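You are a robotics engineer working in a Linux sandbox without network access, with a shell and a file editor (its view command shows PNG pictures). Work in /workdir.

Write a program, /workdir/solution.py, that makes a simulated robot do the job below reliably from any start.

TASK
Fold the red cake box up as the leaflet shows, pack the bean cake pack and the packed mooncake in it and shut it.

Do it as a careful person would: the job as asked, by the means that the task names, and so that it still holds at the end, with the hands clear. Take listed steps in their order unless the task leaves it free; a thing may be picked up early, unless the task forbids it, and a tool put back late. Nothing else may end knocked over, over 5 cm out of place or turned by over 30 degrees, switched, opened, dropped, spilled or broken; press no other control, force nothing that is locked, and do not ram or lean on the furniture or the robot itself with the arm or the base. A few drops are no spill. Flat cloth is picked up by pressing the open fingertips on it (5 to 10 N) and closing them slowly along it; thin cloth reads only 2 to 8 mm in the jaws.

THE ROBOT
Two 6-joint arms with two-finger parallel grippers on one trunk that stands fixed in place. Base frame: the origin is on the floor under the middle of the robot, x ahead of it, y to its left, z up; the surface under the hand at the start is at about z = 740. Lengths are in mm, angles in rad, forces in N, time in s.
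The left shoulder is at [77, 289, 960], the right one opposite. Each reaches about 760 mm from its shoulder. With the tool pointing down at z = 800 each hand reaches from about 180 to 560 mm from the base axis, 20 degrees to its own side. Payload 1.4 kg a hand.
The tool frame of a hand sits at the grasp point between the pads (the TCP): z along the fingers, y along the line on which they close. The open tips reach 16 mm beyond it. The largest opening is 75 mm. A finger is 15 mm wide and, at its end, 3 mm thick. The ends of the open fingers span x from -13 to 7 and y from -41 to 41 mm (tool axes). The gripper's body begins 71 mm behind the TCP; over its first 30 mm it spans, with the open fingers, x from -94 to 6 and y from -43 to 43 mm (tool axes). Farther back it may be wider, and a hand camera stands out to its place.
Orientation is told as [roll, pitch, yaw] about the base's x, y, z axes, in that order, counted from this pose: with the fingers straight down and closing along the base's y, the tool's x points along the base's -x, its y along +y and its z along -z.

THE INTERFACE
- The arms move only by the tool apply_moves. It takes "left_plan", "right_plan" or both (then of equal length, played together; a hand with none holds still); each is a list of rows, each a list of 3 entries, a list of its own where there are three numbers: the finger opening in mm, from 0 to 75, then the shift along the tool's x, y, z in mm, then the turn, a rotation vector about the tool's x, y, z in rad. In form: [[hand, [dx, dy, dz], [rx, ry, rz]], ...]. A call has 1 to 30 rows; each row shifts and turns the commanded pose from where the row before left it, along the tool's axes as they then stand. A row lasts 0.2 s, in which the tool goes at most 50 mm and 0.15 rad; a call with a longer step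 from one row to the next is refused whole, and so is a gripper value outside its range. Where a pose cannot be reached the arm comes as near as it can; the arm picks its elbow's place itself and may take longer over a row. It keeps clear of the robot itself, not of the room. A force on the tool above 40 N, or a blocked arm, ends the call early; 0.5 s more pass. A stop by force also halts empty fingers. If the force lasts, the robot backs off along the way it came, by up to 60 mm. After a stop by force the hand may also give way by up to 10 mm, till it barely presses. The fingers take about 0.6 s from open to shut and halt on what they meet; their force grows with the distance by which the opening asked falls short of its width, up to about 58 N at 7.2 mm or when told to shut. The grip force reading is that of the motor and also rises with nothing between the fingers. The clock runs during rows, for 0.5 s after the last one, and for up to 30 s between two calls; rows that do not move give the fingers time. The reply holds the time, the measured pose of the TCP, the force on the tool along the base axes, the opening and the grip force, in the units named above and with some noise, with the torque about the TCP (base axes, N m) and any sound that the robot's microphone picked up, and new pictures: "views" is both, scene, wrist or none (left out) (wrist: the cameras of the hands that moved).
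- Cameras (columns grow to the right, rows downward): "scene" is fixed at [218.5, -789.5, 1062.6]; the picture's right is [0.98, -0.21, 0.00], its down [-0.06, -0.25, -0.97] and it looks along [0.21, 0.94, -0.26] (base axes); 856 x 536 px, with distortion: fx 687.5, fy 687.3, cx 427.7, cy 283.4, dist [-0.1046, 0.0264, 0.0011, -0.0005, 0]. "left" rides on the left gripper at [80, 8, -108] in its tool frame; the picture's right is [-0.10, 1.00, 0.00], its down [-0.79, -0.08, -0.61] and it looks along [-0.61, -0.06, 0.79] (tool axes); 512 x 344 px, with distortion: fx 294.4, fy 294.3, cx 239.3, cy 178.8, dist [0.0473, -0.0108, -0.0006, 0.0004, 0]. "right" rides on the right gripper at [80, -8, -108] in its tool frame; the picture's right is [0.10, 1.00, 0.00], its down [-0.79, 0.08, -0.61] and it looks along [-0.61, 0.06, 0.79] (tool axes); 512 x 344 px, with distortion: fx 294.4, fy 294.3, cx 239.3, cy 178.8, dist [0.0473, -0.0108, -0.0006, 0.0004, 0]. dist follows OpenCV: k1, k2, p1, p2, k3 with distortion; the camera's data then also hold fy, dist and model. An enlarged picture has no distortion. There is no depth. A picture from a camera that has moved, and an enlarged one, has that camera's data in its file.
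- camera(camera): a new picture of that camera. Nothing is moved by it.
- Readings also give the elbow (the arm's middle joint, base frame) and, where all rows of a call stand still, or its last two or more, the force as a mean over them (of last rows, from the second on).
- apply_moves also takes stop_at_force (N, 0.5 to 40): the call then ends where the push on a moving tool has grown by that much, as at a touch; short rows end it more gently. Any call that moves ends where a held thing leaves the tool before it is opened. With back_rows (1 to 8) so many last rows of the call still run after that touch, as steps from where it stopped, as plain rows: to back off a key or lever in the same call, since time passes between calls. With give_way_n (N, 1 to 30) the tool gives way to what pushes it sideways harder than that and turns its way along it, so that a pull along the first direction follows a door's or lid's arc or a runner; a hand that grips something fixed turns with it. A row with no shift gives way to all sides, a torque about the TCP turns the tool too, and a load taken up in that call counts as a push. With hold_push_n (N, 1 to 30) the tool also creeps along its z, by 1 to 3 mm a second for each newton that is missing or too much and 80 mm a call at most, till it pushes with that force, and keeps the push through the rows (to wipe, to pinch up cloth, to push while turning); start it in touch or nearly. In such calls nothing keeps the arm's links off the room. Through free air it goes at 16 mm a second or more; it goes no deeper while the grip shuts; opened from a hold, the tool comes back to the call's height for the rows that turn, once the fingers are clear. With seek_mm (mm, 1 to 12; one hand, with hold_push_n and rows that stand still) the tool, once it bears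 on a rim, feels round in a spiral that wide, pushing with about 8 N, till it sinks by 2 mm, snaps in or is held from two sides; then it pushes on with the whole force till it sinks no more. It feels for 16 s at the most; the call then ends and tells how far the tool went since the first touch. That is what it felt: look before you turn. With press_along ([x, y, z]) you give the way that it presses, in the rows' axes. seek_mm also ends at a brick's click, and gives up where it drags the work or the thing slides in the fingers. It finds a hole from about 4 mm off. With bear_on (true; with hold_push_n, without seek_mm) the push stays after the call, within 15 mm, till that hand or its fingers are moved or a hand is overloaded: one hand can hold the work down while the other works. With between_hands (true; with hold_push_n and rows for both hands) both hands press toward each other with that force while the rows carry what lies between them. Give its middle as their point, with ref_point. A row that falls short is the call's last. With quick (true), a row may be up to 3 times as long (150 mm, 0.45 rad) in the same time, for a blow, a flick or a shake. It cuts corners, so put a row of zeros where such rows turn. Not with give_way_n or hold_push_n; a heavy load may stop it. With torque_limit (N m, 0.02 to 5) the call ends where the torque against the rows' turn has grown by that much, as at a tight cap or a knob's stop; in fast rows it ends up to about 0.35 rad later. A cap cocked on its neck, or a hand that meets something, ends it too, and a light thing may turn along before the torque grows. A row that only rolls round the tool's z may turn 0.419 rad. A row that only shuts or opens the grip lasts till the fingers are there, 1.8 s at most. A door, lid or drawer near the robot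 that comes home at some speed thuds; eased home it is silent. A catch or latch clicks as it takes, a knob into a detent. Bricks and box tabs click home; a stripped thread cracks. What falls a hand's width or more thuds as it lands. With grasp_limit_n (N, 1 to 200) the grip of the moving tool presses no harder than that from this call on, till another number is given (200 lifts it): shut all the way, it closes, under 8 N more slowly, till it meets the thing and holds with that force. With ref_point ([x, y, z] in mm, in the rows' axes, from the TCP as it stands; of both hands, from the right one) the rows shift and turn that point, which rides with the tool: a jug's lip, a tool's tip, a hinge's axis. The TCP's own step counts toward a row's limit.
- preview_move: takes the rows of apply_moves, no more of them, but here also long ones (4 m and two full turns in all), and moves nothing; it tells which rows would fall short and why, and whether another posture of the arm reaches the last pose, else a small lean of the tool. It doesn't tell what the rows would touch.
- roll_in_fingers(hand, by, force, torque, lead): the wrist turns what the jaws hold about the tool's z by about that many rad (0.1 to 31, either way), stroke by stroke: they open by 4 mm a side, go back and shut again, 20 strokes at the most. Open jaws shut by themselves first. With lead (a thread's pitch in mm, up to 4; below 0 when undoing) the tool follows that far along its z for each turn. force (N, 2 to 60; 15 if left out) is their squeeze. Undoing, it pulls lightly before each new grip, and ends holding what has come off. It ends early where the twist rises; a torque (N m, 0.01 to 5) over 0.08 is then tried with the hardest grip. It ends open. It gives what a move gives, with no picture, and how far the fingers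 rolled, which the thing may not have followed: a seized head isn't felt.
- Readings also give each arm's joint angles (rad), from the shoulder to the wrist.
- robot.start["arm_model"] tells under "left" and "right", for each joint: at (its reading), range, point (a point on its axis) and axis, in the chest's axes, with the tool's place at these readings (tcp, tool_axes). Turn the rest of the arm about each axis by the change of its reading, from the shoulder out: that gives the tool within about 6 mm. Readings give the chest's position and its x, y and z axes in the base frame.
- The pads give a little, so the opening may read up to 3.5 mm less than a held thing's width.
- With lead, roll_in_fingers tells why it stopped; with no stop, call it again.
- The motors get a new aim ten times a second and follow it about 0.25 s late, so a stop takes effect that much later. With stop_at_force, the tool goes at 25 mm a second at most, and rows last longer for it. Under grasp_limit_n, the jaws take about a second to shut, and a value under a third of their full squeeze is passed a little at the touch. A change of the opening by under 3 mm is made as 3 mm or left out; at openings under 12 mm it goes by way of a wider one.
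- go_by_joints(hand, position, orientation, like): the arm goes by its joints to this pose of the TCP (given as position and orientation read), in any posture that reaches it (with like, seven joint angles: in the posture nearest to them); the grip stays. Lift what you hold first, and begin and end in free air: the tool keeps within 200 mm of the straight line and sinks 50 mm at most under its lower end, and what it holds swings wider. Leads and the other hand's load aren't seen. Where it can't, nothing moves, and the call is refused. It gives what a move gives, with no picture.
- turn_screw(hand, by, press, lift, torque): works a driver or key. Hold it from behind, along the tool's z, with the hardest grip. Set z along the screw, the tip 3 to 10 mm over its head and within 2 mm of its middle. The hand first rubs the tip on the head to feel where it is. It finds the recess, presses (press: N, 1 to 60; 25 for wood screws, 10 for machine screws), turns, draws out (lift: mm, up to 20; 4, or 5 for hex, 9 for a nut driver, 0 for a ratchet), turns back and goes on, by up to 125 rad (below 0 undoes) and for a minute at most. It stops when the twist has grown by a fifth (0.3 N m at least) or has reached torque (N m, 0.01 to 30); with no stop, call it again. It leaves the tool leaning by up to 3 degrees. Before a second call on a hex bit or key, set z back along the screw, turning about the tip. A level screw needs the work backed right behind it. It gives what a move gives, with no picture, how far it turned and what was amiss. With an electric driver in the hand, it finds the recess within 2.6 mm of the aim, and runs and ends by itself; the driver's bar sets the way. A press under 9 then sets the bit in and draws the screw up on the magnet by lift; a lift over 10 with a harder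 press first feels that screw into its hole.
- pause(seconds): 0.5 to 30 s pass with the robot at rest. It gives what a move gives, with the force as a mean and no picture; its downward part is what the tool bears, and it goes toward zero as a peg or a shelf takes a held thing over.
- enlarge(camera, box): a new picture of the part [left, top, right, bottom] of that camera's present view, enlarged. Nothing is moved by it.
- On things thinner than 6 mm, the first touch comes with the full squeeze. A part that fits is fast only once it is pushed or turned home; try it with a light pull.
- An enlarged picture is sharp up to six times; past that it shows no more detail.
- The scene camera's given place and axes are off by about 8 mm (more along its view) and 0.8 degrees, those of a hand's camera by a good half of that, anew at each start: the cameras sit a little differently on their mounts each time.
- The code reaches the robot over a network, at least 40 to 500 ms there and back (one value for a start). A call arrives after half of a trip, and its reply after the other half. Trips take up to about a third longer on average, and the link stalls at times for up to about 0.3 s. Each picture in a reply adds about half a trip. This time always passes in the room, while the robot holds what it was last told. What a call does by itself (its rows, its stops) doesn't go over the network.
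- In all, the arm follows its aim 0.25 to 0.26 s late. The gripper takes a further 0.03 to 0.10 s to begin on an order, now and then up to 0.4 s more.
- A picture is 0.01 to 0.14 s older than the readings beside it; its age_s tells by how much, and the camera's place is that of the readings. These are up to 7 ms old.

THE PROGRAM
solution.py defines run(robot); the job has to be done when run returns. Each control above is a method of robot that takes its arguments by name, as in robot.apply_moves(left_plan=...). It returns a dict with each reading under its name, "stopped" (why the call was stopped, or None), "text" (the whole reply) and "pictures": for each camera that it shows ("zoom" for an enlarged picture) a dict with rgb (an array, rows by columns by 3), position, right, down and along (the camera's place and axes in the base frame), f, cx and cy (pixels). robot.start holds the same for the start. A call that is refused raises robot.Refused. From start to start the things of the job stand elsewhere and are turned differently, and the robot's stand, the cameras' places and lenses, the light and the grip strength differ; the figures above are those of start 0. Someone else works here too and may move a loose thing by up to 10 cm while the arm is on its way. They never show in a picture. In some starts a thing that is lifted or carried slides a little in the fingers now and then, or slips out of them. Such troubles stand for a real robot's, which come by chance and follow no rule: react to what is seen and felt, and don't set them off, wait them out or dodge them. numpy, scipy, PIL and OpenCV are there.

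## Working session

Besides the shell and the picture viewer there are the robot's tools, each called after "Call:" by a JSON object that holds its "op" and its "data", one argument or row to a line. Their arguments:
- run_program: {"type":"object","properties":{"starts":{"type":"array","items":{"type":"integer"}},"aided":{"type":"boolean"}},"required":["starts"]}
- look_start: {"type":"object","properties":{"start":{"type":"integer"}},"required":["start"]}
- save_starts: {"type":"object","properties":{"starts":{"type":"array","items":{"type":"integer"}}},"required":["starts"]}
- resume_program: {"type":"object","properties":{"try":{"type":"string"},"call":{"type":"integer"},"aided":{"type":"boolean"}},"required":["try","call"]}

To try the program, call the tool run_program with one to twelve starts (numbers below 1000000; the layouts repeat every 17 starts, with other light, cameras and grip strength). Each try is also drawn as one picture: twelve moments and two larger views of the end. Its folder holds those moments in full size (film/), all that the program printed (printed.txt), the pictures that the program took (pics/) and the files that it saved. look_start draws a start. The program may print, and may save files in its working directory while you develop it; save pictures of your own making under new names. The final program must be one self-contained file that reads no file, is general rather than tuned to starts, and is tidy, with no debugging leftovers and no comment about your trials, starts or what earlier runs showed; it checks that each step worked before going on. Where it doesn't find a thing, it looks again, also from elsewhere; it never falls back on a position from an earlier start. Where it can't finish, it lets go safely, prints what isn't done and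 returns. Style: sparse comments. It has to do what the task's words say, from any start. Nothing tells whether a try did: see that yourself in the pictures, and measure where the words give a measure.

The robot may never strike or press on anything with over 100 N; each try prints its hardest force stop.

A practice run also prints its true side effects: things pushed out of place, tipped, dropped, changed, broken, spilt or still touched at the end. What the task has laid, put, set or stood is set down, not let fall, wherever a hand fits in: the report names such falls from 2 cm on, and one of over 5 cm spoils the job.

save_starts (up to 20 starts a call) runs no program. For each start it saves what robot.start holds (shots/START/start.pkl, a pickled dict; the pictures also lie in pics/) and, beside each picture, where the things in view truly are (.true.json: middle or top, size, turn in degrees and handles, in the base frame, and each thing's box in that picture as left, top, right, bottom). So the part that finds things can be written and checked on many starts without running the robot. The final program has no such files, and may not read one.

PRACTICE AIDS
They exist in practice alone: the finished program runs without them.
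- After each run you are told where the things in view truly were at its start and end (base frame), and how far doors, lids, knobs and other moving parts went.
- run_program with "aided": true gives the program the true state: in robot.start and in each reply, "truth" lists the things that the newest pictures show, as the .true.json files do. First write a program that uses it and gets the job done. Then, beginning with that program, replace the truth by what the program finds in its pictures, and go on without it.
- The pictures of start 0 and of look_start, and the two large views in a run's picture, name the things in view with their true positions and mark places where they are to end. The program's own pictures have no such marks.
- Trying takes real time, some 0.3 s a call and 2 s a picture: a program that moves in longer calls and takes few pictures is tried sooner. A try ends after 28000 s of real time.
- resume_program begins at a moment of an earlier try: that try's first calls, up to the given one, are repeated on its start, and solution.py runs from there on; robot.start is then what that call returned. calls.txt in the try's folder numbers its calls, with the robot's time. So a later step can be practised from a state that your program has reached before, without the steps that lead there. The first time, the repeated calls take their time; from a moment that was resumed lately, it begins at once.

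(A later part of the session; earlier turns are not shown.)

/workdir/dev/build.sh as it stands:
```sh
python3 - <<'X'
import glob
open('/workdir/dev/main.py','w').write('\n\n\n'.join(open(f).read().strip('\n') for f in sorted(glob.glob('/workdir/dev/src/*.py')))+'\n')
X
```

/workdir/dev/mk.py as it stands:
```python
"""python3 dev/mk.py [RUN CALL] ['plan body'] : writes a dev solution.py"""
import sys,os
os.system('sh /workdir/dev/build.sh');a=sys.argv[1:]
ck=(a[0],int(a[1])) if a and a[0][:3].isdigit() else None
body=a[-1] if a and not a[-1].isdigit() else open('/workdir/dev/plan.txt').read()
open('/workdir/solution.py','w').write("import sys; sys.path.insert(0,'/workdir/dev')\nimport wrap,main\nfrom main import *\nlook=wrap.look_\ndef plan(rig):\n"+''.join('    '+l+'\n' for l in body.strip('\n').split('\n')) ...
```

View /tmp/m.png

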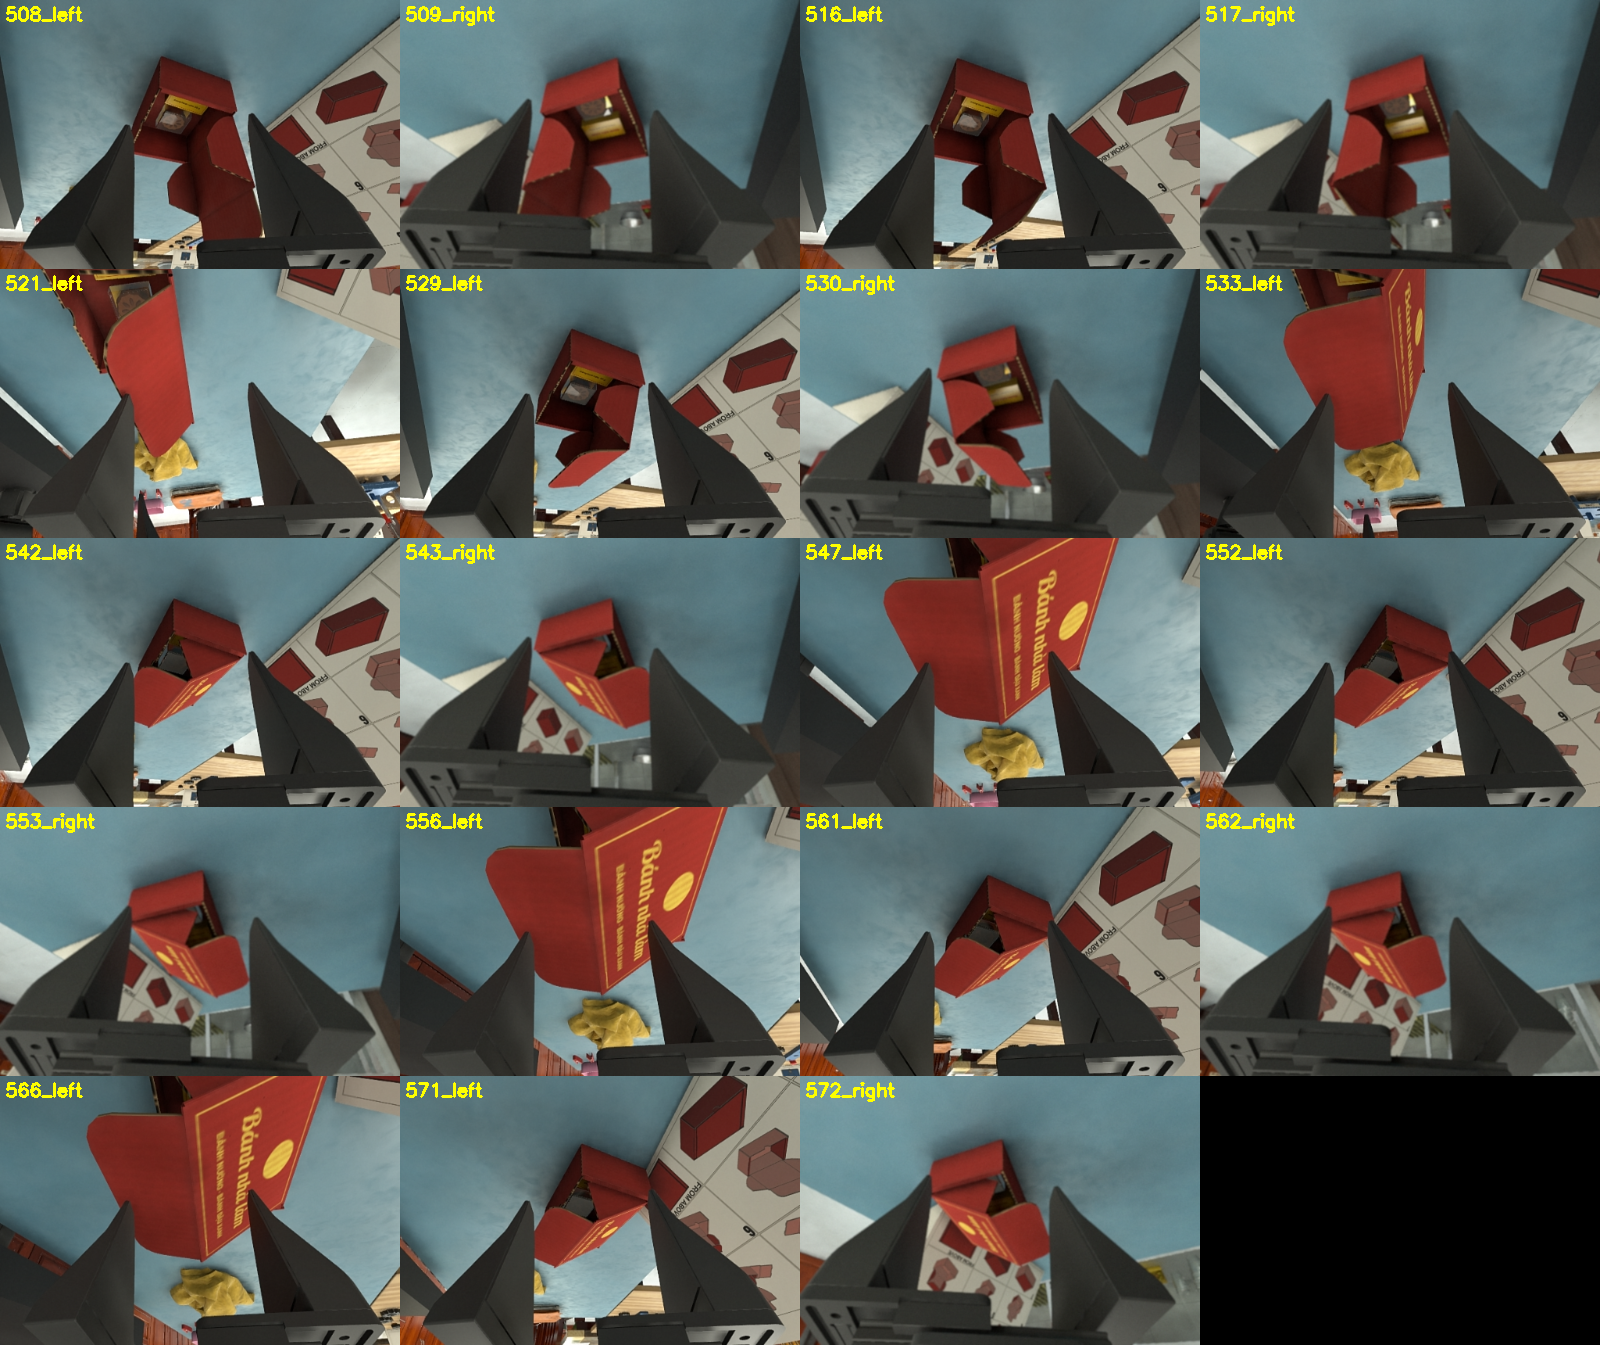

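```bash
cd /workdir && python3 - <<'E'
import glob,os,re
for d in sorted(glob.glob('runs/113_start*')):
    L=[l.split() for l in open(d+'/calls.txt') if l[0].isdigit()]
    k=''.join({'apply_moves':'m','camera':'c','go_by_joints':'j','preview_move':'p'}.get(l[3],'?') for l in L)
    print(d[-3:],k[-110:])
E
cat dev/plan.txt; cat dev/cl.sh; cat dev/exp_close.txt; cat dev/wrap.py | head -150
```

```text
102 mcmmmmmmmmmmmmcmmmmcmccmcppmcmcmmmmmmmmmmmcmccmmmmccmmmmmccmmmmccmmmmccmmmmmccmmmmccmmmmmmccmmcmmmmccmmcmmmmcc
103 mcmmmmmmmmmmmmcmmmmcmccmcppmcmcmmmmmmmmmmmcmccmmmmccmmmmmccmmmmccmmmmccmmmmmccmmmmccmmmmmmccmmcmmmmccmmcmmmmcc
104 mmcmccmcppmcmmmmmmmmmccmcppmcmcmmmmmmmmmmmcmccmmmmccmmmmmccmmmmccmmmmccmmmmmccmmmmccmmmmmmccmmcmmmmccmmcmmmmcc
105 mcmmmmmmmmmmmmcmmmmcmccmcppmcmcmmmmmmmmmmmcmccmmmmccmmmmmccmmmmccmmmmccmmmmmccmmmmccmmmmmmccmmcmmmmccmmcmmmmcc
106 mcmccmcppmcmcmmmmmmmmmmmcmccmmmmccmmmmmccmmmmccmmmmccmmmmmccmmmmccmmmmmmccmmcmmmmccmmcmmmmccmmcmmmmccmmcmmmmcc
107 mcmmmmmmmmmmmmcmmmmcmccmcppmcmcmmmmmmmmmmmcmccmmmmccmmmmmccmmmmccmmmmccmmmmmccmmmmccmmmmmmccmmcmmmmccmmcmmmmcc
108 mcmmmmmmmmmmmmcmmmmcmccmcppmcmcmmmmmmmmmmmcmccmmmmccmmmmmccmmmmccmmmmccmmmmmccmmmmccmmmmmmccmmcmmmmccmmcmmmmcc
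109 mmmmmmmcmmmmcmccmcppmcmcmmmmmmmmmmmcmccmmmmccmmmmmccmccmccmmmmmccmmmmccmmmmmccmmmmccmmmmmmccmmcmmmmccmmcmmmmcc
110 ccmmmmmccmmmmccmmmmmmccmmcmmmjmmjccmmcmmmmmjmjccmmcmmmmccmmcmmmmccmmcmmmmccmmcmmmmccmmcmmmmccmmcmmmmccmmmmmmmm
111 mcppmcmcmmmmmmmmmmmcmccmmmmccmmmmmccmccmccmccmmmmmmccmmmmccmmmmccmmmmmccmmmmccmmmmmmccmmcmmmjmmjccmmcmmmmjmjcc
112 mmmmmmmmmmcmccmmmmccmmmmmccmmmmccmmmmccmmmmmccmccmccmccmmmmmmccmmmmccmmmmmmccmmcmmmmccmmcmmmjmmjccmmcmmmmjmjcc
113 mmmmmmcmccmmmmccmmmmmccmmmmccmmmmccmmmmmccmccmccmccmmmmmmccmccmmmmmccmmmmmmccmmcmmmmccmmcmmmjmmjccmmcmmmmjmjcc
if not rig.places: prepare(rig);wrap.checkpoint(rig)
if not rig.locked=={1,-1} or rig.holder and not rig.belief['right wing']>50: fold_box(rig)
if not all(c in rig.cakes and in_box(rig,c) is not None for c in (BEAN,MOONCAKE)): pack_cakes(rig)
shut_box(rig)
sed -E 's/ (lfe|lbe|rfe|rbe|lout|rout|ltop|rtop|linn|rinn|front|back):[-0-9~?()]+//g; s/ [lr]win:[0-9]+//g' runs/$1/log.txt | cut -c1-170; cat runs/$1/printed.txt
OFF=np.array([DU,0,DZ])
_a=main.across
main.across=lambda *a: shift(_a(*a),*OFF)
_p=main.press_lid
def press(rig,ways):
    wrap.tell(rig,'curled')
    for k,w in enumerate(ways): rig.go({LEFT:w},step=8,smooth=True);wrap.tell(rig,f'w{k}')
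    _p(rig,[])
main.press_lid=press
shut_box(rig)
"""dev wrapper: counts calls, logs estimate vs truth, saves shots and checkpoints"""
import sys,os,pickle,glob,traceback,time,copy
import main
from main import *
np.set_printoptions(precision=1,suppress=True,linewidth=200)
TR={'front wall':'front','back wall':'back','lid':'lid','tuck flap':'tuck'}
for w in('left','right'): TR.update({w+' front ear':w+' front ear',w+' back ear':w+' back ear',w+' lid wing':w+' wing',w+' outer wall':w+' outer',w+' wall top':w+' top',w+' inner wall':w+' inner'})
def short(n): return n if ' ' not in n else n[0]+(''.join(x[0] for x in n.split()[1:]) if 'ear' in n else n.split()[1][:3])
class G: n=0;truth={};log=None;k=0;rig=None;t=0;mock=False;watch=();views='scene'
def where(n=3): return '>'.join([f.name for f in traceback.extract_stack() if f.filename.endswith('main.py') and f.name not in('<lambda>','ensure','held','go','work','send','fold_box','run','build_side','attempt','shut_box')][-n:])
def log(*a):
    print(G.n,*a,file=G.log,flush=True)
class Proxy:
    def __init__(s,r): s.r=r;s.start=r.start;s.Refused=r.Refused
    def __getattr__(s,k):
        def f(**kw):
            w=k=='apply_moves' and not G.mock and any(x in where(9) for x in G.watch) and 'look' not in where() and 'hold_box' not in where() and 'let_go' not in where()
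            if w: kw['views']=G.views
            r=getattr(s.r,k)(**kw);G.n+=1;G.t=r.get('time',G.t)
            if k=='apply_moves':
                G.truth={}
                if r.get('heard') or r['stopped'] or any('out of reach' in x for x in r): log('   !!',where(),r.get('heard'),r['stopped'],[f'{a} {b}' for a,b in r.items() if 'out of reach' in a])
                odd={a:b for a,b in r.items() if not a.startswith(('left_','right_','chest')) and 'allow a turn' not in a and 'stop' not in a and a not in('time','stopped','text','pictures','truth','heard') and 'out of reach' not in a}
                if odd: log('   ??',where(),odd)
                G.text=r['text']
            G.truth.update({t['name']:t for t in r.get('truth',[])})
            if w: log('   w',where(),*[f'{short(n)}:{a:.0f}' for n,a in true_angles(G.truth).items() if abs(a)>2.5 and (abs(a-90)>3 or n in('lid','tuck','back','front') or 'wing' in n)],*[f"{n[:4]}{np.round(t['centre']).astype(int).tolist()}y{t['yaw']:.0f}t{t['tilt']:.0f}" for n,t in G.truth.items() if n in('red cake box','bean cake pack','packed mooncake')])
            return r
        return f
def true_angles(T): return {TR[n[13:]]:t['now'] for n,t in T.items() if 'now' in t and n[13:] in TR}
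def report(b,T):
    t=T.get('red cake box');A=true_angles(T);o=f'{b.place.round()}'
    if t:
        o+=f" d{(b.place-[*t['centre'][:2],(t['yaw']+270)%360-180]).round()}"+(f" tilt{t['tilt']}" if t['tilt'] else '')
    if abs(b.x[TILT])>1.5: o+=f' T{b.x[TILT]:.0f}'
    o=o.replace('.','')
    for n in CREASES:
        e=b[n];a=A.get(n)
        if abs(e)>2.5 or (a and abs(a)>2.5): o+=f' {short(n)}:{e:.0f}'+(f'~{b.sd(n):.0f}' if b.sd(n)>2 else '')+('?' if a is None else f'({a:.0f})' if abs(a-e)>2.5 else '')
    return o
_see=Belief.see
def see(b,shots,*a,**k):
    pre=b.x.copy(),b.P.astype(np.float64).copy(),dict(b.last_q);t=time.time();ok=_see(b,shots,*a,**k);G.k+=1
    S=[]
    for s in shots: c=copy.copy(s);c.rgb=cv2.imencode('.png',s.rgb.round().clip(0,255).astype(np.uint8))[1];S.append(c)
    pickle.dump(dict(fixed=set(b.fixed),pre=pre,post=b.x,shots=S,a=a,k=k,truth=G.truth,where=where(),ok=ok,n=G.n),open(f'see_{G.n:04d}_{G.k:03d}.pkl','wb'))
    h,d,_=np.sum(b.support(shots,b.x),1)
    log(where(),''.join(HAND[s.s][0] for s in shots),'' if ok else 'NO',f'{h:.0f}/{d:.0f}',report(b,G.truth),f'{time.time()-t:.0f}s');return ok
_see_cake=main.see_cake
def see_cake_(rig,cake,shots):
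    ok=_see_cake(rig,cake,shots);t=G.truth.get(cake.name);p=rig.cakes.get(cake)
    if G.mock: return ok
    L=[f'{sc:.2f}' for s in shots for sc,_ in cake.sightings(s,rig.belief.camera(s)[0],p) if sc>.4]
    log(where(),cake.name[:4],L,'NO' if not ok else f'{p.round()} box{offset_to(rig,p).round()}',f"d{(p[:2]-t['centre'][:2]).round()} {(p[2]-t['yaw']+cake.period/2)%cake.period-cake.period/2:.0f}" if t and ok else t and t['centre'],f"tilt{t['tilt']} z{t['centre'][2]}" if t and (t['tilt'] or t['centre'][2]>756) else '')
    S=[]
    for s in shots: c=copy.copy(s);c.rgb=cv2.imencode('.png',s.rgb.round().clip(0,255).astype(np.uint8))[1];S.append((c,rig.belief.camera(s)[0]))
    pickle.dump(dict(shots=S,cake=cake.name,truth=t),open(f'cake_{G.n:04d}_{cake.name[0]}.pkl','wb'));return ok
_look=main.look
def look_(rig,*c,**k):
    r=_look(rig,*c,**k);checkpoint(rig);return r
def checkpoint(rig):
    if G.mock: return
    d={k:v for k,v in rig.__dict__.items() if k!='robot'};d['reply']={k:v for k,v in rig.reply.items() if k not in('pictures',)}
    d['cakes']={c.name:p for c,p in rig.cakes.items()}
    if d.pop('table_shots'):
        if not os.path.exists('table.pkl'): pickle.dump(rig.table_shots,open('table.pkl','wb'))
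        d['table']=os.path.basename(os.getcwd())
    pickle.dump(d,open(f'ck_{G.n:04d}.pkl','wb'))
_go=Rig.go
def go(rig,ways,*a,**k):
    try: _go(rig,ways,*a,**k)
    finally:
        if not G.mock: print(G.n,where(),*[f'{HAND[s][0]}{rig.tip(s)[:3,3].round()} w{rig.planned(s)[:3,3].round()} F{-rig.box[:3,:3].T@rig.reply[HAND[s]+"_force"]} o{rig.gap(s)}' for s in ways],file=G.moves,flush=True)
def load(robot,ck):
    run,n=ck;f=glob.glob(f'/workdir/runs/{run}*/ck_{n:04d}.pkl')[0]
    rig=Rig.__new__(Rig);rig.__dict__.update(pickle.load(open(f,'rb')));rig.robot=robot;G.n=n
    if not hasattr(rig.belief,'fixed'): rig.belief.fixed=set()
    rig.cakes={c:rig.__dict__.get('cakes',{})[c.name] for c in (BEAN,MOONCAKE) if c.name in rig.__dict__.get('cakes',{})}
    rig.table_shots=[];rig.__dict__.setdefault('adrift',{1,-1})
    if hasattr(rig,'table'): rig.table_shots=pickle.load(open(f'/workdir/runs/{rig.table}/table.pkl','rb'))
    d=max(np.abs(np.subtract(rig.reply[h+'_position'],robot.start[h+'_position'])).max() for h in HAND.values() if h+'_position' in robot.start) if 'left_position' in robot.start and not G.mock else 0
    if d>3: print('replay differs',d)
    return rig
def run(robot,plan,ck=None):
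    G.log=open('log.txt','w');G.moves=open('moves.txt','w');G.n=G.k=0;t=time.time()
    if not G.mock: Belief.see=see
    main.wrap_tell=(lambda *a:0) if G.mock else tell;main.look=look_;main.see_cake=see_cake_;Rig.go=go;robot=Proxy(robot)
    rig=G.rig=load(robot,ck) if ck else Rig(robot)
    if not G.mock: pickle.dump(rig.belief,open('belief0.pkl','wb'))
    try: plan(rig)
    except Trouble as e: print('TROUBLE',e,[f.name for f in traceback.extract_tb(e.__traceback__)][2:])
    print('calls',G.n,'t',G.t,'real',round(time.time()-t))
def tell(rig,t,*cams):
    for c in cams or ('scene',): rig.robot.camera(camera=c)
    T=G.truth['red cake box'];A=true_angles(G.truth)
    log(t,T['centre'],T['yaw'],T['tilt'],*[f'{short(n)}:{a:.0f}' for n,a in A.items() if n in('lid','tuck') or 'wing' in n],*[f'{HAND[s][0]}{rig.tip(s)[:3,3].round()} w{rig.planned(s)[:3,3].round()} F{-rig.box[:3,:3].T@rig.reply[HAND[s]+"_force"]} o{rig.gap(s)}' for s in HAND if np.abs(rig.tip(s)[1,3])<150])
```

```bash
cd /workdir && python3 dev/mk.py "wrap.G.watch=('close_lid','crease_tuck')
$(cat dev/plan.txt)" && cat solution.py
```

```text
import sys; sys.path.insert(0,'/workdir/dev')
import wrap,main
from main import *
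look=wrap.look_
def plan(rig):
    wrap.G.watch=('close_lid','crease_tuck')
    if not rig.places: prepare(rig);wrap.checkpoint(rig)
    if not rig.locked=={1,-1} or rig.holder and not rig.belief['right wing']>50: fold_box(rig)
    if not all(c in rig.cakes and in_box(rig,c) is not None for c in (BEAN,MOONCAKE)): pack_cakes(rig)
    shut_box(rig)
def run(robot): wrap.run(robot,plan,None)
```

Call:
{"op": "run_program", "data": {
  "starts": [110,106,112,113],
  "aided": true
}}

```text
start 110: the program ran to its end; ended at 141 s after 144 calls; force stops 0; side effects: none; picture: runs/114_start110/film.png
truly, at the start (base frame, mm): red cake box middle [222.0, 234.0, 741.0], turned -84.0 degrees; bean cake pack middle [267.0, -43.0, 750.0], turned -3.0 degrees; red cake box inside top [226.0, 235.0, 743.0], turned -84.0 degrees; packed mooncake middle [356.0, 37.0, 751.0], turned 10.0 degrees; red cake box right inner wall middle [243.0, 39.0, 741.0], turned to 0.0 degrees (shut 90.0, open 0.0); red cake box right wall top middle [239.0, 75.0, 741.0], turned to 0.0 degrees (shut 90.0, open 0.0); red cake box right outer wall middle [235.0, 112.0, 741.0], turned to 0.0 degrees (shut 90.0, open 0.0); red cake box right back ear middle [327.0, 132.0, 741.0], turned to 0.0 degrees (shut 90.0, open 0.0); red cake box left back ear middle [304.0, 356.0, 741.0], turned to 0.0 degrees (shut 90.0, open 0.0); red cake box left inner wall middle [201.0, 430.0, 741.0], turned to 0.0 degrees (shut 90.0, open 0.0); red cake box left wall top middle [205.0, 393.0, 741.0], turned to 0.0 degrees (shut 90.0, open 0.0); red cake box right lid wing middle [422.0, 152.0, 741.0], turned to 0.0 degrees (shut 90.0, open 0.0); red cake box left outer wall middle [209.0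, 356.0, 741.0], turned to 0.0 degrees (shut 90.0, open 0.0); red cake box left lid wing middle [400.0, 356.0, 741.0], turned to 0.0 degrees (shut 90.0, open 0.0); red cake box back wall middle [317.0, 244.0, 741.0], turned to -0.0 degrees (shut 90.0, open 0.0); red cake box front wall middle [127.0, 224.0, 741.0], turned to 0.0 degrees (shut 90.0, open 0.0)
truly, at the end (base frame, mm): red cake box middle [222.0, 234.0, 741.0], turned -84.0 degrees; bean cake pack middle [248.0, -97.0, 750.0], turned -7.0 degrees; red cake box inside top [226.0, 235.0, 743.0], turned -84.0 degrees; packed mooncake middle [356.0, 37.0, 751.0], turned 10.0 degrees; red cake box right inner wall middle [243.0, 39.0, 741.0], turned to 0.0 degrees (shut 90.0, open 0.0); red cake box back wall middle [317.0, 244.0, 741.0], turned to -0.0 degrees (shut 90.0, open 0.0); red cake box right wall top middle [239.0, 75.0, 741.0], turned to 0.0 degrees (shut 90.0, open 0.0); red cake box left back ear middle [304.0, 356.0, 741.0], turned to 0.0 degrees (shut 90.0, open 0.0); red cake box left lid wing middle [400.0, 356.0, 741.0], turned to 0.0 degrees (shut 90.0, open 0.0); red cake box lid middle [410.0, 254.0, 741.0], turned to -0.0 degrees (shut 90.0, open 0.0); red cake box right outer wall middle [235.0, 112.0, 741.0], turned to 0.0 degrees (shut 90.0, open 0.0); red cake box left outer wall middle [209.0, 356.0, 741.0], turned to 0.0 degrees (shut 90.0, open 0.0); red cake box left wall top middle [205.0, 393.0, 741.0], turned to 0.0 degrees (shut 90.0, open 0.0); red cake box right back ear middle [327.0, 132.0, 741.0], turned to 0.0 degrees (shut 90.0, open 0.0); red cake box tuck flap middle [500.0, 264.0, 741.0], turned to -0.0 degrees (shut 90.0, open 0.0); red cake box right lid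 wing middle [422.0, 152.0, 741.0], turned to 0.0 degrees (shut 90.0, open 0.0)
truly, parts that move: red cake box right inner wall turns from 90 (shut) to 0 (open) degrees: 0 at the start, 0 to 0 on the way, 0 at the end; red cake box right wall top turns from 90 (shut) to 0 (open) degrees: 0 at the start, 0 to 0 on the way, 0 at the end; red cake box right outer wall turns from 90 (shut) to 0 (open) degrees: 0 at the start, 0 to 0 on the way, 0 at the end; red cake box right back ear turns from 90 (shut) to 0 (open) degrees: 0 at the start, 0 to 0 on the way, 0 at the end; red cake box left back ear turns from 90 (shut) to 0 (open) degrees: 0 at the start, 0 to 0 on the way, 0 at the end; red cake box left inner wall turns from 90 (shut) to 0 (open) degrees: 0 at the start, 0 to 0 on the way, 0 at the end; red cake box left wall top turns from 90 (shut) to 0 (open) degrees: 0 at the start, 0 to 0 on the way, 0 at the end; red cake box right lid wing turns from 90 (shut) to 0 (open) degrees: 0 at the start, 0 to 0 on the way, 0 at the end
setting the bean cake pack aside: the bean cake pack is out of sight
setting the bean cake pack aside: right hand out of reach, approached as far as the arm can: row 2 (row 2: the arm would meet the robot's body; short by 5.0 mm and 0.0 rad)
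setting the bean cake pack aside: right hand out of reach, approached as far as the arm can: row 2 (row 2: the arm would meet the robot's body; short by 4.0 mm and 0.0 rad)
setting the bean cake pack aside: right hand out of reach, approached as far as the arm can: row 2 (row 2: the arm would meet the robot's body; short by 4.0 mm and 0.0 rad)
setting the bean cake pack aside: right hand out of reach, approached as far as the arm can: row 2 (row 2: the arm would meet the robot's body; short by 4.0 mm and 0.0 rad)
TROUBLE setting the bean cake pack aside ['prepare', 'set_aside', 'ensure']
calls 144 t 140.7 real 122

start 106: the program ran to its end; ended at 1069 s after 476 calls; force stops 0; side effects: none; picture: runs/114_start106/film.png
truly, at the start (base frame, mm): red cake box middle [336.0, 132.0, 741.0], turned -71.0 degrees; bean cake pack middle [290.0, -262.0, 750.0], turned 28.0 degrees; red cake box inside top [339.0, 133.0, 743.0], turned -71.0 degrees; packed mooncake middle [319.0, -171.0, 751.0], turned 93.0 degrees; red cake box front wall middle [246.0, 101.0, 741.0], turned to 0.0 degrees (shut 90.0, open 0.0); red cake box right inner wall middle [400.0, -54.0, 741.0], turned to 0.0 degrees (shut 90.0, open 0.0); red cake box right outer wall middle [375.0, 16.0, 741.0], turned to 0.0 degrees (shut 90.0, open 0.0); red cake box right front ear middle [283.0, -5.0, 741.0], turned to -0.0 degrees (shut 90.0, open 0.0); red cake box back wall middle [426.0, 163.0, 741.0], turned to -0.0 degrees (shut 90.0, open 0.0); red cake box right wall top middle [388.0, -19.0, 741.0], turned to 0.0 degrees (shut 90.0, open 0.0); red cake box left outer wall middle [296.0, 248.0, 741.0], turned to 0.0 degrees (shut 90.0, open 0.0); red cake box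 left front ear middle [210.0, 208.0, 741.0], turned to -0.0 degrees (shut 90.0, open 0.0); red cake box right back ear middle [461.0, 56.0, 741.0], turned to 0.0 degrees (shut 90.0, open 0.0); red cake box left back ear middle [388.0, 269.0, 741.0], turned to 0.0 degrees (shut 90.0, open 0.0); red cake box left wall top middle [283.0, 283.0, 741.0], turned to 0.0 degrees (shut 90.0, open 0.0); red cake box left inner wall middle [271.0, 318.0, 741.0], turned to 0.0 degrees (shut 90.0, open 0.0)
truly, at the end (base frame, mm): red cake box left wall top middle [409.0, 153.0, 809.0], turned to 93.6 degrees (shut 90.0, open 0.0); red cake box right wall top middle [412.0, -17.0, 809.0], turned to 93.6 degrees (shut 90.0, open 0.0); red cake box left outer wall middle [409.0, 156.0, 776.0], turned to 89.6 degrees (shut 90.0, open 0.0); red cake box right outer wall middle [412.0, -21.0, 776.0], turned to 89.6 degrees (shut 90.0, open 0.0); red cake box left lid wing middle [410.0, 144.0, 782.0], turned to 90.4 degrees (shut 90.0, open 0.0); red cake box right lid wing middle [413.0, -9.0, 782.0], turned to 91.4 degrees (shut 90.0, open 0.0); red cake box left inner wall middle [409.0, 149.0, 776.0], turned to 85.8 degrees (shut 90.0, open 0.0); red cake box right inner wall middle [412.0, -14.0, 776.0], turned to 85.8 degrees (shut 90.0, open 0.0); red cake box lid middle [411.0, 68.0, 807.0], turned to 91.1 degrees (shut 90.0, open 0.0); red cake box front wall middle [349.0, 66.0, 775.0], turned to 89.2 degrees (shut 90.0, open 0.0); red cake box tuck flap middle [352.0, 66.0, 774.0], turned to 88.6 degrees (shut 90.0, open 0.0); red cake box back wall middle [471.0, 69.0, 776.0], turned to 91.1 degrees (shut 90.0, open 0.0)
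truly, parts that move: red cake box front wall turns from 90 (shut) to 0 (open) degrees: 0 at the start, 0 to 153.4 on the way, 89.2 at the end; red cake box right inner wall turns from 90 (shut) to 0 (open) degrees: 0 at the start, -0.1 to 115 on the way, 85.8 at the end; red cake box right outer wall turns from 90 (shut) to 0 (open) degrees: 0 at the start, 0 to 90.5 on the way, 89.6 at the end; red cake box right front ear turns from 90 (shut) to 0 (open) degrees: -0 at the start, -49.9 to 172 on the way, 89.6 at the end; red cake box back wall turns from 90 (shut) to 0 (open) degrees: -0 at the start, -0 to 149.5 on the way, 91.1 at the end; red cake box right wall top turns from 90 (shut) to 0 (open) degrees: 0 at the start, 0 to 99.3 on the way, 93.6 at the end; red cake box left outer wall turns from 90 (shut) to 0 (open) degrees: 0 at the start, -0.2 to 90.4 on the way, 89.6 at the end; red cake box left front ear turns from 90 (shut) to 0 (open) degrees: -0 at the start, -49.9 to 172 on the way, 89.6 at the end
calls 476 t 1068.3 real 1726

start 112: the program ran to its end; ended at 1159 s after 496 calls; force stops 0; side effects: none; picture: runs/114_start112/film.png
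truly, at the start (base frame, mm): red cake box middle [391.0, 180.0, 741.0], turned -104.0 degrees; bean cake pack middle [476.0, -198.0, 750.0], turned -91.0 degrees; red cake box inside top [395.0, 179.0, 743.0], turned -104.0 degrees; packed mooncake middle [324.0, -206.0, 751.0], turned 41.0 degrees; red cake box right front ear middle [273.0, 93.0, 742.0], turned to -0.0 degrees (shut 90.0, open 0.0); red cake box front wall middle [298.0, 202.0, 741.0], turned to 0.0 degrees (shut 90.0, open 0.0); red cake box right outer wall middle [362.0, 61.0, 741.0], turned to -0.0 degrees (shut 90.0, open 0.0); yellow t-shirt middle [477.0, -506.0, 766.0], its own corners (two of the hem, then the upper outer ends) [[495.0, -514.0, 741.0], [461.0, -456.0, 741.0], [439.0, -419.0, 745.0], [543.0, -579.0, 741.0]], the middle of its top edge [476.0, -391.0, 741.0], 24% lying open; red cake box right wall top middle [353.0, 25.0, 741.0], turned to 0.0 degrees (shut 90.0, open 0.0); red cake box right inner wall middle [345.0, -11.0, 741.0], turned to 0.0 degrees (shut 90.0, open 0.0); red cake box right back ear middle [456.0, 49.0, 741.0], turned to 0.0 degrees (shut 90.0, open 0.0); red cake box back wall middle [484.0, 158.0, 741.0], turned to -0.0 degrees (shut 90.0, open 0.0); red cake box left front ear middle [325.0, 311.0, 741.0], turned to -0.0 degrees (shut 90.0, open 0.0); red cake box left outer wall middle [419.0, 299.0, 741.0], turned to 0.0 degrees (shut 90.0, open 0.0); red cake box left wall top middle [428.0, 335.0, 741.0], turned to 0.0 degrees (shut 90.0, open 0.0); red cake box left back ear middle [509.0, 267.0, 741.0], turned to 0.0 degrees (shut 90.0, open 0.0)
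truly, at the end (base frame, mm): red cake box middle [423.0, 60.0, 741.0], turned -92.0 degrees; red cake box right wall top middle [420.0, -26.0, 809.0], turned to 91.9 degrees (shut 90.0, open 0.0); red cake box left wall top middle [426.0, 145.0, 809.0], turned to 93.5 degrees (shut 90.0, open 0.0); red cake box right outer wall middle [420.0, -29.0, 776.0], turned to 89.6 degrees (shut 90.0, open 0.0); red cake box left outer wall middle [426.0, 148.0, 776.0], turned to 89.6 degrees (shut 90.0, open 0.0); red cake box left lid wing middle [427.0, 136.0, 782.0], turned to 90.4 degrees (shut 90.0, open 0.0); red cake box right lid wing middle [421.0, -14.0, 782.0], turned to 96.9 degrees (shut 90.0, open 0.0); red cake box right inner wall middle [420.0, -22.0, 776.0], turned to 87.5 degrees (shut 90.0, open 0.0); red cake box left inner wall middle [426.0, 141.0, 776.0], turned to 85.9 degrees (shut 90.0, open 0.0); red cake box lid middle [423.0, 60.0, 807.0], turned to 91.1 degrees (shut 90.0, open 0.0); red cake box front wall middle [361.0, 62.0, 775.0], turned to 89.2 degrees (shut 90.0, open 0.0); red cake box back wall middle [484.0, 58.0, 776.0], turned to 91.1 degrees (shut 90.0, open 0.0); yellow t-shirt middle [477.0, -506.0, 766.0], its own corners (two of the hem, then the upper outer ends) [[495.0, -514.0, 741.0], [461.0, -456.0, 741.0], [439.0, -419.0, 745.0], [543.0, -579.0, 741.0]], the middle of its top edge [476.0, -391.0, 741.0], 24% lying open
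truly, parts that move: red cake box right front ear turns from 90 (shut) to 0 (open) degrees: -0 at the start, -42.6 to 172 on the way, 89.5 at the end; red cake box front wall turns from 90 (shut) to 0 (open) degrees: 0 at the start, 0 to 151.2 on the way, 89.2 at the end; red cake box right outer wall turns from 90 (shut) to 0 (open) degrees: -0 at the start, -0 to 90.5 on the way, 89.6 at the end; red cake box right wall top turns from 90 (shut) to 0 (open) degrees: 0 at the start, 0 to 98.9 on the way, 91.9 at the end; red cake box right inner wall turns from 90 (shut) to 0 (open) degrees: 0 at the start, -0.1 to 117.6 on the way, 87.5 at the end; red cake box right back ear turns from 90 (shut) to 0 (open) degrees: 0 at the start, -42.2 to 172 on the way, 89.6 at the end; red cake box back wall turns from 90 (shut) to 0 (open) degrees: -0 at the start, -0 to 152.8 on the way, 91.1 at the end; red cake box left front ear turns from 90 (shut) to 0 (open) degrees: -0 at the start, -42.6 to 172 on the way, 89.5 at the end
calls 496 t 1158.0 real 1958

start 113: the program ran to its end; ended at 965 s after 442 calls; force stops 0; side effects: none; picture: runs/114_start113/film.png
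truly, at the start (base frame, mm): red cake box middle [298.0, -1.0, 741.0], turned -90.0 degrees; bean cake pack middle [460.0, -225.0, 750.0], turned -129.0 degrees; red cake box inside top [302.0, -1.0, 743.0], turned -90.0 degrees; packed mooncake middle [354.0, -341.0, 751.0], turned 141.0 degrees; red cake box right inner wall middle [299.0, -198.0, 741.0], turned to 0.0 degrees (shut 90.0, open 0.0); red cake box left outer wall middle [296.0, 121.0, 741.0], turned to 0.0 degrees (shut 90.0, open 0.0); red cake box front wall middle [202.0, -2.0, 741.0], turned to 0.0 degrees (shut 90.0, open 0.0); red cake box right wall top middle [299.0, -161.0, 741.0], turned to 0.0 degrees (shut 90.0, open 0.0); red cake box left front ear middle [202.0, 110.0, 741.0], turned to -0.0 degrees (shut 90.0, open 0.0); red cake box left wall top middle [296.0, 158.0, 741.0], turned to 0.0 degrees (shut 90.0, open 0.0); red cake box back wall middle [393.0, -1.0, 741.0], turned to -0.0 degrees (shut 90.0, open 0.0); red cake box right outer wall middle [299.0, -124.0, 741.0], turned to 0.0 degrees (shut 90.0, open 0.0); red cake box left back ear middle [391.0, 112.0, 741.0], turned to 0.0 degrees (shut 90.0, open 0.0); red cake box left inner wall middle [296.0, 195.0, 741.0], turned to 0.0 degrees (shut 90.0, open 0.0); red cake box right front ear middle [204.0, -115.0, 741.0], turned to -0.0 degrees (shut 90.0, open 0.0); red cake box right back ear middle [393.0, -113.0, 741.0], turned to 0.0 degrees (shut 90.0, open 0.0)
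truly, at the end (base frame, mm): red cake box middle [419.0, 70.0, 741.0], turned -90.0 degrees; red cake box left wall top middle [419.0, 155.0, 810.0], turned to 89.6 degrees (shut 90.0, open 0.0); red cake box right wall top middle [419.0, -15.0, 809.0], turned to 92.8 degrees (shut 90.0, open 0.0); red cake box left outer wall middle [419.0, 159.0, 776.0], turned to 89.6 degrees (shut 90.0, open 0.0); red cake box right outer wall middle [419.0, -19.0, 776.0], turned to 89.6 degrees (shut 90.0, open 0.0); red cake box right lid wing middle [420.0, -7.0, 782.0], turned to 90.3 degrees (shut 90.0, open 0.0); red cake box left lid wing middle [420.0, 144.0, 782.0], turned to 96.6 degrees (shut 90.0, open 0.0); red cake box left inner wall middle [419.0, 151.0, 776.0], turned to 89.8 degrees (shut 90.0, open 0.0); red cake box right inner wall middle [419.0, -11.0, 776.0], turned to 86.6 degrees (shut 90.0, open 0.0); red cake box lid middle [419.0, 70.0, 807.0], turned to 91.1 degrees (shut 90.0, open 0.0); red cake box front wall middle [357.0, 70.0, 775.0], turned to 89.3 degrees (shut 90.0, open 0.0); red cake box tuck flap middle [360.0, 70.0, 774.0], turned to 88.5 degrees (shut 90.0, open 0.0); red cake box back wall middle [480.0, 70.0, 776.0], turned to 91.1 degrees (shut 90.0, open 0.0)
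truly, parts that move: red cake box right inner wall turns from 90 (shut) to 0 (open) degrees: 0 at the start, 0 to 115.8 on the way, 86.6 at the end; red cake box left outer wall turns from 90 (shut) to 0 (open) degrees: 0 at the start, -0.1 to 90.4 on the way, 89.6 at the end; red cake box front wall turns from 90 (shut) to 0 (open) degrees: 0 at the start, 0 to 151.7 on the way, 89.3 at the end; red cake box right wall top turns from 90 (shut) to 0 (open) degrees: 0 at the start, 0 to 98.3 on the way, 92.8 at the end; red cake box left front ear turns from 90 (shut) to 0 (open) degrees: -0 at the start, -44.5 to 170.6 on the way, 89.5 at the end; red cake box left wall top turns from 90 (shut) to 0 (open) degrees: 0 at the start, 0 to 98.2 on the way, 89.6 at the end; red cake box back wall turns from 90 (shut) to 0 (open) degrees: -0 at the start, -0 to 150.7 on the way, 91.1 at the end; red cake box right outer wall turns from 90 (shut) to 0 (open) degrees: 0 at the start, 0 to 90.5 on the way, 89.6 at the end
calls 442 t 964.8 real 1701
```

```bash
cd /workdir && cp dev/solution_113.py solution.py; cat dev/src/e_items.py | sed -n 100,290p; cat runs/114_start110/log.txt | cut -c1-220
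```

```text
    last, box = [rig.cakes[cake][:2]] if cake in rig.cakes else [], rig.belief.place[:2]
    for x, y in last + [box - [0, 0 if rig.locked else 200], (330, -100), (480, -150), (480, -330), (330, -330), (400, -230)]:
        with suppress(Stopped):
            if see_cake(rig, cake, look_down(rig, x, y)):
                return
    raise Trouble(f'the {cake.name} is not to be found')


def grasp(rig, place, lean, z=0):
    return inv(rig.box) @ flat(*place) @ pose(5, 0, z, 0, -lean)


def choose_grasp(rig, cake, leans):
    x, y, yaw = rig.cakes[cake]
    yaws = sorted(np.arange(-110 + (yaw + 110) % cake.period, 130, cake.period), key=lambda yaw: abs(yaw - 10))
    for lean in leans:
        for yaw in yaws:
            M = grasp(rig, (x, y, yaw), lean)
            if rig.reaches(RIGHT, shift(M, z=60), M, shift(M, -8)):
                return M, lean
    return None, None


def release(rig, opening):
    rig.grip(RIGHT, opening)
    rig.grip(RIGHT, opening, 1, grasp_limit_n=200)


def holds(rig, cake):
    return abs(rig.gap(RIGHT) - cake.width) < 5


def take(rig, cake, leans, attempt):
    """Looks again on the way down, since the cake may be moved. Gives the hand's lean and height."""
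    def astray():
        seen = see_cake(rig, cake, rig.shoot([RIGHT]))
        u, v, yaw = xy_yaw(inv(flat(*aimed)) @ flat(*rig.cakes[cake]))
        if not seen and not attempt:
            raise Stopped(f'the {cake.name} is out of sight')
        return abs(u) > 14 or abs(v) > 5 or abs((yaw + cake.period / 2) % cake.period - cake.period / 2) > 8

    for _ in range(5):
        aimed, (M, lean) = rig.cakes[cake], choose_grasp(rig, cake, leans)
        if M is None:
            raise Stopped(f'the {cake.name} is out of reach')
        rig.go({RIGHT: [Way(shift(M, z=np.clip(rig.planned(RIGHT)[2, 3], 38, 80)), opening=75), shift(M, z=38), Way()]})
        if astray():
            continue
        rig.go({RIGHT: [shift(M, z=12), Way()]}, step=8)
        if not astray():
            break
        rig.go({RIGHT: shift(M, z=38)})
    else:
        raise Stopped(f'the {cake.name} does not lie between the fingers')
    rig.go({RIGHT: Way(M, -3 * UP)}, step=6)
    z = rig.tip(RIGHT)[2, 3] + 5
    rig.go({RIGHT: [shift(M, z=z + 1), Way()]})
    for _ in range(5):
        gap = rig.gap(RIGHT)
        rig.grip(RIGHT, 0, grasp_limit_n=GENTLE)
        if gap - rig.gap(RIGHT) < 0.5:
            break
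    if not holds(rig, cake):
        raise Stopped(f'the fingers have missed the {cake.name}')
    return lean, z


def carry_cake(rig, cake, ways, M):
    """Sets the cake down at M, or back where it was if the way is barred."""
    home = rig.planned(RIGHT)
    try:
        rig.go({RIGHT: [shift(home, z=32)] + ways + [shift(M, z=14)]}, carrying=True, step=20)
        rig.go({RIGHT: [M, Way(shift(M, z=-3), -1.5 * UP)]}, carrying=True, step=6)
    except Stopped:
        if holds(rig, cake):
            here = rig.planned(RIGHT)
            rig.go({RIGHT: [shift(here, z=100 - here[2, 3]), shift(home, z=100), shift(home, z=10), home]}, step=15)
        else:
            rig.cakes[cake] = xy_yaw(rig.box @ rig.tip(RIGHT))
        raise
    M = shift(M, z=rig.tip(RIGHT)[2, 3] + 1 - M[2, 3])
    rig.go({RIGHT: M})
    release(rig, cake.width + 9)
    M = M @ frame(origin=[0, 0, -40])
    rig.go({RIGHT: [M, shift(M, -15, 0, 70)]}, step=15)


def bare_table(rig, points):
    """For points on the table's plane: 1 where the first pictures showed its blue, -1 where something else, 0 if unseen."""
    blueness = []
    for shot in rig.table_shots:
        pixels = shot.project(rig.belief.camera(shot)[0], np.dstack([points, np.full(points.shape[:2], TABLE)]))
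        rgb = shot.colours(pixels)
        value = (rgb[..., 2] - rgb[..., 0]) / (rgb[..., 2] + rgb[..., 0] + 12)
        blueness.append(np.where(shot.inside(pixels) & ~is_hand(rgb) & ~is_red(rgb), value, np.nan))
    best, worst = np.fmax.reduce(blueness), np.fmin.reduce(blueness)
    blue = (best > 0.5 * np.nanpercentile(best, 75)) & (worst > -0.15)
    return np.where(np.isnan(best), 0, np.where(blue, 1, -1))


def table_edge(rig):
    x = rig.belief.place[0]
    points = np.moveaxis(np.mgrid[150:x + 100:4, -350:350:10], 0, -1)
    rows = bare_table(rig, points).sum(1)
    return points[np.cumsum(np.r_[0, rows[:-1]]).argmin(), 0, 0]


def free_spot(rig, cake, limit):
    """The nearest bit of bare table to the right of the work."""
    spots = np.mgrid[345:501:15, limit - 25:limit - 190:-15].reshape(2, -1).T
    disc = np.array([(x, y) for x in range(-60, 61, 15) for y in range(-60, 61, 15) if np.hypot(x, y) < 65])
    cost = np.linalg.norm(spots - rig.cakes[cake][:2], axis=1) + 3000 * (bare_table(rig, spots[:, None] + disc) < 1).mean(1)
    for other, place in rig.cakes.items():
        cost += 3000 * (np.linalg.norm(spots - place[:2], axis=1) < 110) * (other is not cake)
    return spots[cost.argmin()]


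def draw_out(rig, cake):
    """Feels for the table, then draws a cake that lies too near the trunk outward under a light touch."""
    x, y, _ = rig.cakes[cake]
    if x > 300:
        raise Trouble(f'the {cake.name} is out of reach')
    M = inv(rig.box) @ flat(max(x + 5, 210), y, 0) @ pose(0, 0, 0, 0, 5)
    rig.go({RIGHT: [Way(shift(M, 65, 0, 60), opening=16), shift(M, 65, 0, 20)]})
    rig.go({RIGHT: Way(shift(M, 65), -3 * UP)}, step=6)
    M = shift(M, z=rig.tip(RIGHT)[2, 3] + 20)
    rig.go({RIGHT: [shift(M, 65, 0, 15), shift(M, z=15)]})
    rig.go({RIGHT: [M, Way(M, -2 * UP), Way(shift(M, 70), np.array([1, 0, -2])), shift(M, 70, 0, 50)]}, step=6)
    rig.cakes[cake][0] += 50


def set_aside(rig, cake, limit):
    """Brings the cake to the right of `limit`, and to where it can be taken as packing needs."""
    def attempt(number):
        leans = (LEAN, 12, 35, 0, -10)
        if choose_grasp(rig, cake, leans)[0] is None:
            return draw_out(rig, cake)
        lean, z = take(rig, cake, leans, number)
        place = [*free_spot(rig, cake, limit), 0]
        M = grasp(rig, place, lean, z)
        carry_cake(rig, cake, [shift(M, z=32)], M)
        rig.cakes[cake] = np.array(place)

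    def handy():
        locate(rig, cake)
        return in_box(rig, cake) is not None or rig.cakes[cake][1] < limit and choose_grasp(rig, cake, [LEAN])[0] is not None

    ensure(rig, f'setting the {cake.name} aside', handy, attempt, 5)


def pack(rig, cake, v):
    def attempt(number):
        z = take(rig, cake, [LEAN], number)[1] + 3
        ways = [pose(u, v, z + up, 0, -LEAN) for u, v, up in ((-16, -185, 32), (-16, -170, 95), (-16, v, 95), (-3, v, 55))]
        carry_cake(rig, cake, ways, pose(9, v, z, 0, -LEAN))
        rig.cakes[cake] = xy_yaw(rig.box @ flat(4, v, 0, 0))

    def packed():
        set_aside(rig, cake, rig.belief.place[1] - 170)
        return in_box(rig, cake) is not None

    ensure(rig, f'packing the {cake.name}', packed, attempt, 5)


def make_room(rig, side):
    """Pushes the bean cake pack toward a side wall, but short of where the lid's wing comes down. Gives its inner edge."""
    def span():
        return side * apply(flat(*offset_to(rig, rig.cakes[BEAN]), 0), BEAN.solids[0])[:, 1]

    def attempt(_):
        u, v, _ = offset_to(rig, rig.cakes[BEAN])
        first, last = (pose(np.clip(u, -15, 9), side * v, 13, 0, -LEAN) for v in (span().min() - 12, 65 - np.ptp(span())))
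        rig.go({RIGHT: [Way(shift(first, -25, 0, 95), opening=0), shift(first, -12, 0, 50), first]}, step=15)
        rig.go({RIGHT: [Way(last, np.array([0, side, 0])), Way(), shift(last, 0, -10 * side, 3)]}, step=4)
        rig.go({RIGHT: [shift(last, -12, -10 * side, 50), shift(last, -25, -10 * side, 95)]}, step=15)
        locate(rig, BEAN)

    ensure(rig, 'making room in the box', lambda: span().min() > 7 or span().max() > 65, attempt)
    return span().min()


def pack_cakes(rig):
    pack(rig, BEAN, 18)
    side = LEFT if in_box(rig, BEAN)[1] > -20 else RIGHT
    edge = make_room(rig, side)
    look(rig)
    pack(rig, MOONCAKE, side * np.clip(edge - 38, -30, -20))
    rig.belief.loosen(5, 0.3)
    look(rig)


11 prepare>survey>find_blank lrlrlr  808/845 [219 233   6] d[-3 -1  0] 0s
11 prepare bean ['0.98', '0.98', '0.99', '0.99', '0.52', '0.52', '0.51', '0.42'] [262. -38. 175.] box[  14. -274.  169.] d[-5.  5.] -2 
11 prepare pack ['0.89', '0.89', '0.47', '0.88', '0.88', '0.89', '0.89', '0.69', '0.68', '0.90', '0.90', '0.61'] [354.  39.  11.] box[ 114. -207.    5.] d[-2.  2.] 1 
13 set_aside>handy>locate bean ['0.98', '0.98'] [255. -36.  -4.] box[   8. -271.  -10.] d[-12.   7.] -1 
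23 set_aside>take>astray bean [] NO [248.0, -97.0, 750.0] 
34 prepare>set_aside>look lr  422/432 [210 239   6] d[-12   5   0] 0s
36 set_aside>handy>locate bean ['0.99', '0.98'] [239. -89.  -7.] box[  -6. -330.  -13.] d[-9.  8.] 0 
46 set_aside>take>astray bean ['0.93', '0.93'] [240. -90.  -8.] box[  -6. -331.  -14.] d[-8.  7.] -1 
48 set_aside>take>astray bean ['0.89', '0.88'] [239. -90.  -7.] box[  -7. -331.  -13.] d[-9.  7.] 0 
49    !! prepare>set_aside>take None None ["right hand out of reach, approached as far as the arm can row 2 (row 2: the arm would meet the robot's body; short by 5.0 mm and 0.0 rad)"]
61 prepare>set_aside>look lr  410/420 [212 241   6] d[-10   7   0] 0s
63 set_aside>handy>locate bean ['0.99', '0.99', '0.56'] [241. -92.  -7.] box[  -7. -333.  -13.] d[-7.  5.] 0 
73 set_aside>take>astray bean ['0.93', '0.93'] [241. -89.  -7.] box[  -7. -330.  -13.] d[-7.  8.] 0 
75 set_aside>take>astray bean ['0.89', '0.89'] [240. -89.  -8.] box[  -8. -331.  -14.] d[-8.  8.] -1 
76    !! prepare>set_aside>take None None ["right hand out of reach, approached as far as the arm can row 2 (row 2: the arm would meet the robot's body; short by 4.0 mm and 0.0 rad)"]
88 prepare>set_aside>look lr  412/422 [212 241   6] d[-10   7   0] 0s
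90 set_aside>handy>locate bean ['0.99', '0.99', '0.60'] [243. -91.  -8.] box[  -5. -333.  -14.] d[-5.  6.] -1 
100 set_aside>take>astray bean ['0.93', '0.93'] [241. -89.  -7.] box[  -7. -331.  -13.] d[-7.  8.] 0 
102 set_aside>take>astray bean ['0.89', '0.88'] [240. -89.  -7.] box[  -8. -332.  -13.] d[-8.  8.] 0 
103    !! prepare>set_aside>take None None ["right hand out of reach, approached as far as the arm can row 2 (row 2: the arm would meet the robot's body; short by 4.0 mm and 0.0 rad)"]
115 prepare>set_aside>look lr  413/423 [213 240   6] d[-9  6  0] 0s
117 set_aside>handy>locate bean ['0.99', '0.99', '0.60'] [242. -91.  -7.] box[  -6. -332.  -13.] d[-6.  6.] 0 
127 set_aside>take>astray bean ['0.93', '0.93'] [241. -89.  -7.] box[  -7. -330.  -13.] d[-7.  8.] 0 
129 set_aside>take>astray bean ['0.89', '0.89'] [240. -89.  -7.] box[  -8. -330.  -13.] d[-8.  8.] 0 
130    !! prepare>set_aside>take None None ["right hand out of reach, approached as far as the arm can row 2 (row 2: the arm would meet the robot's body; short by 4.0 mm and 0.0 rad)"]
142 prepare>set_aside>look lr  410/421 [213 240   6] d[-9  6  0] 0s
144 set_aside>handy>locate bean ['0.99', '0.99', '0.59'] [242. -90.  -7.] box[  -7. -332.  -13.] d[-6.  7.] 0 
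```

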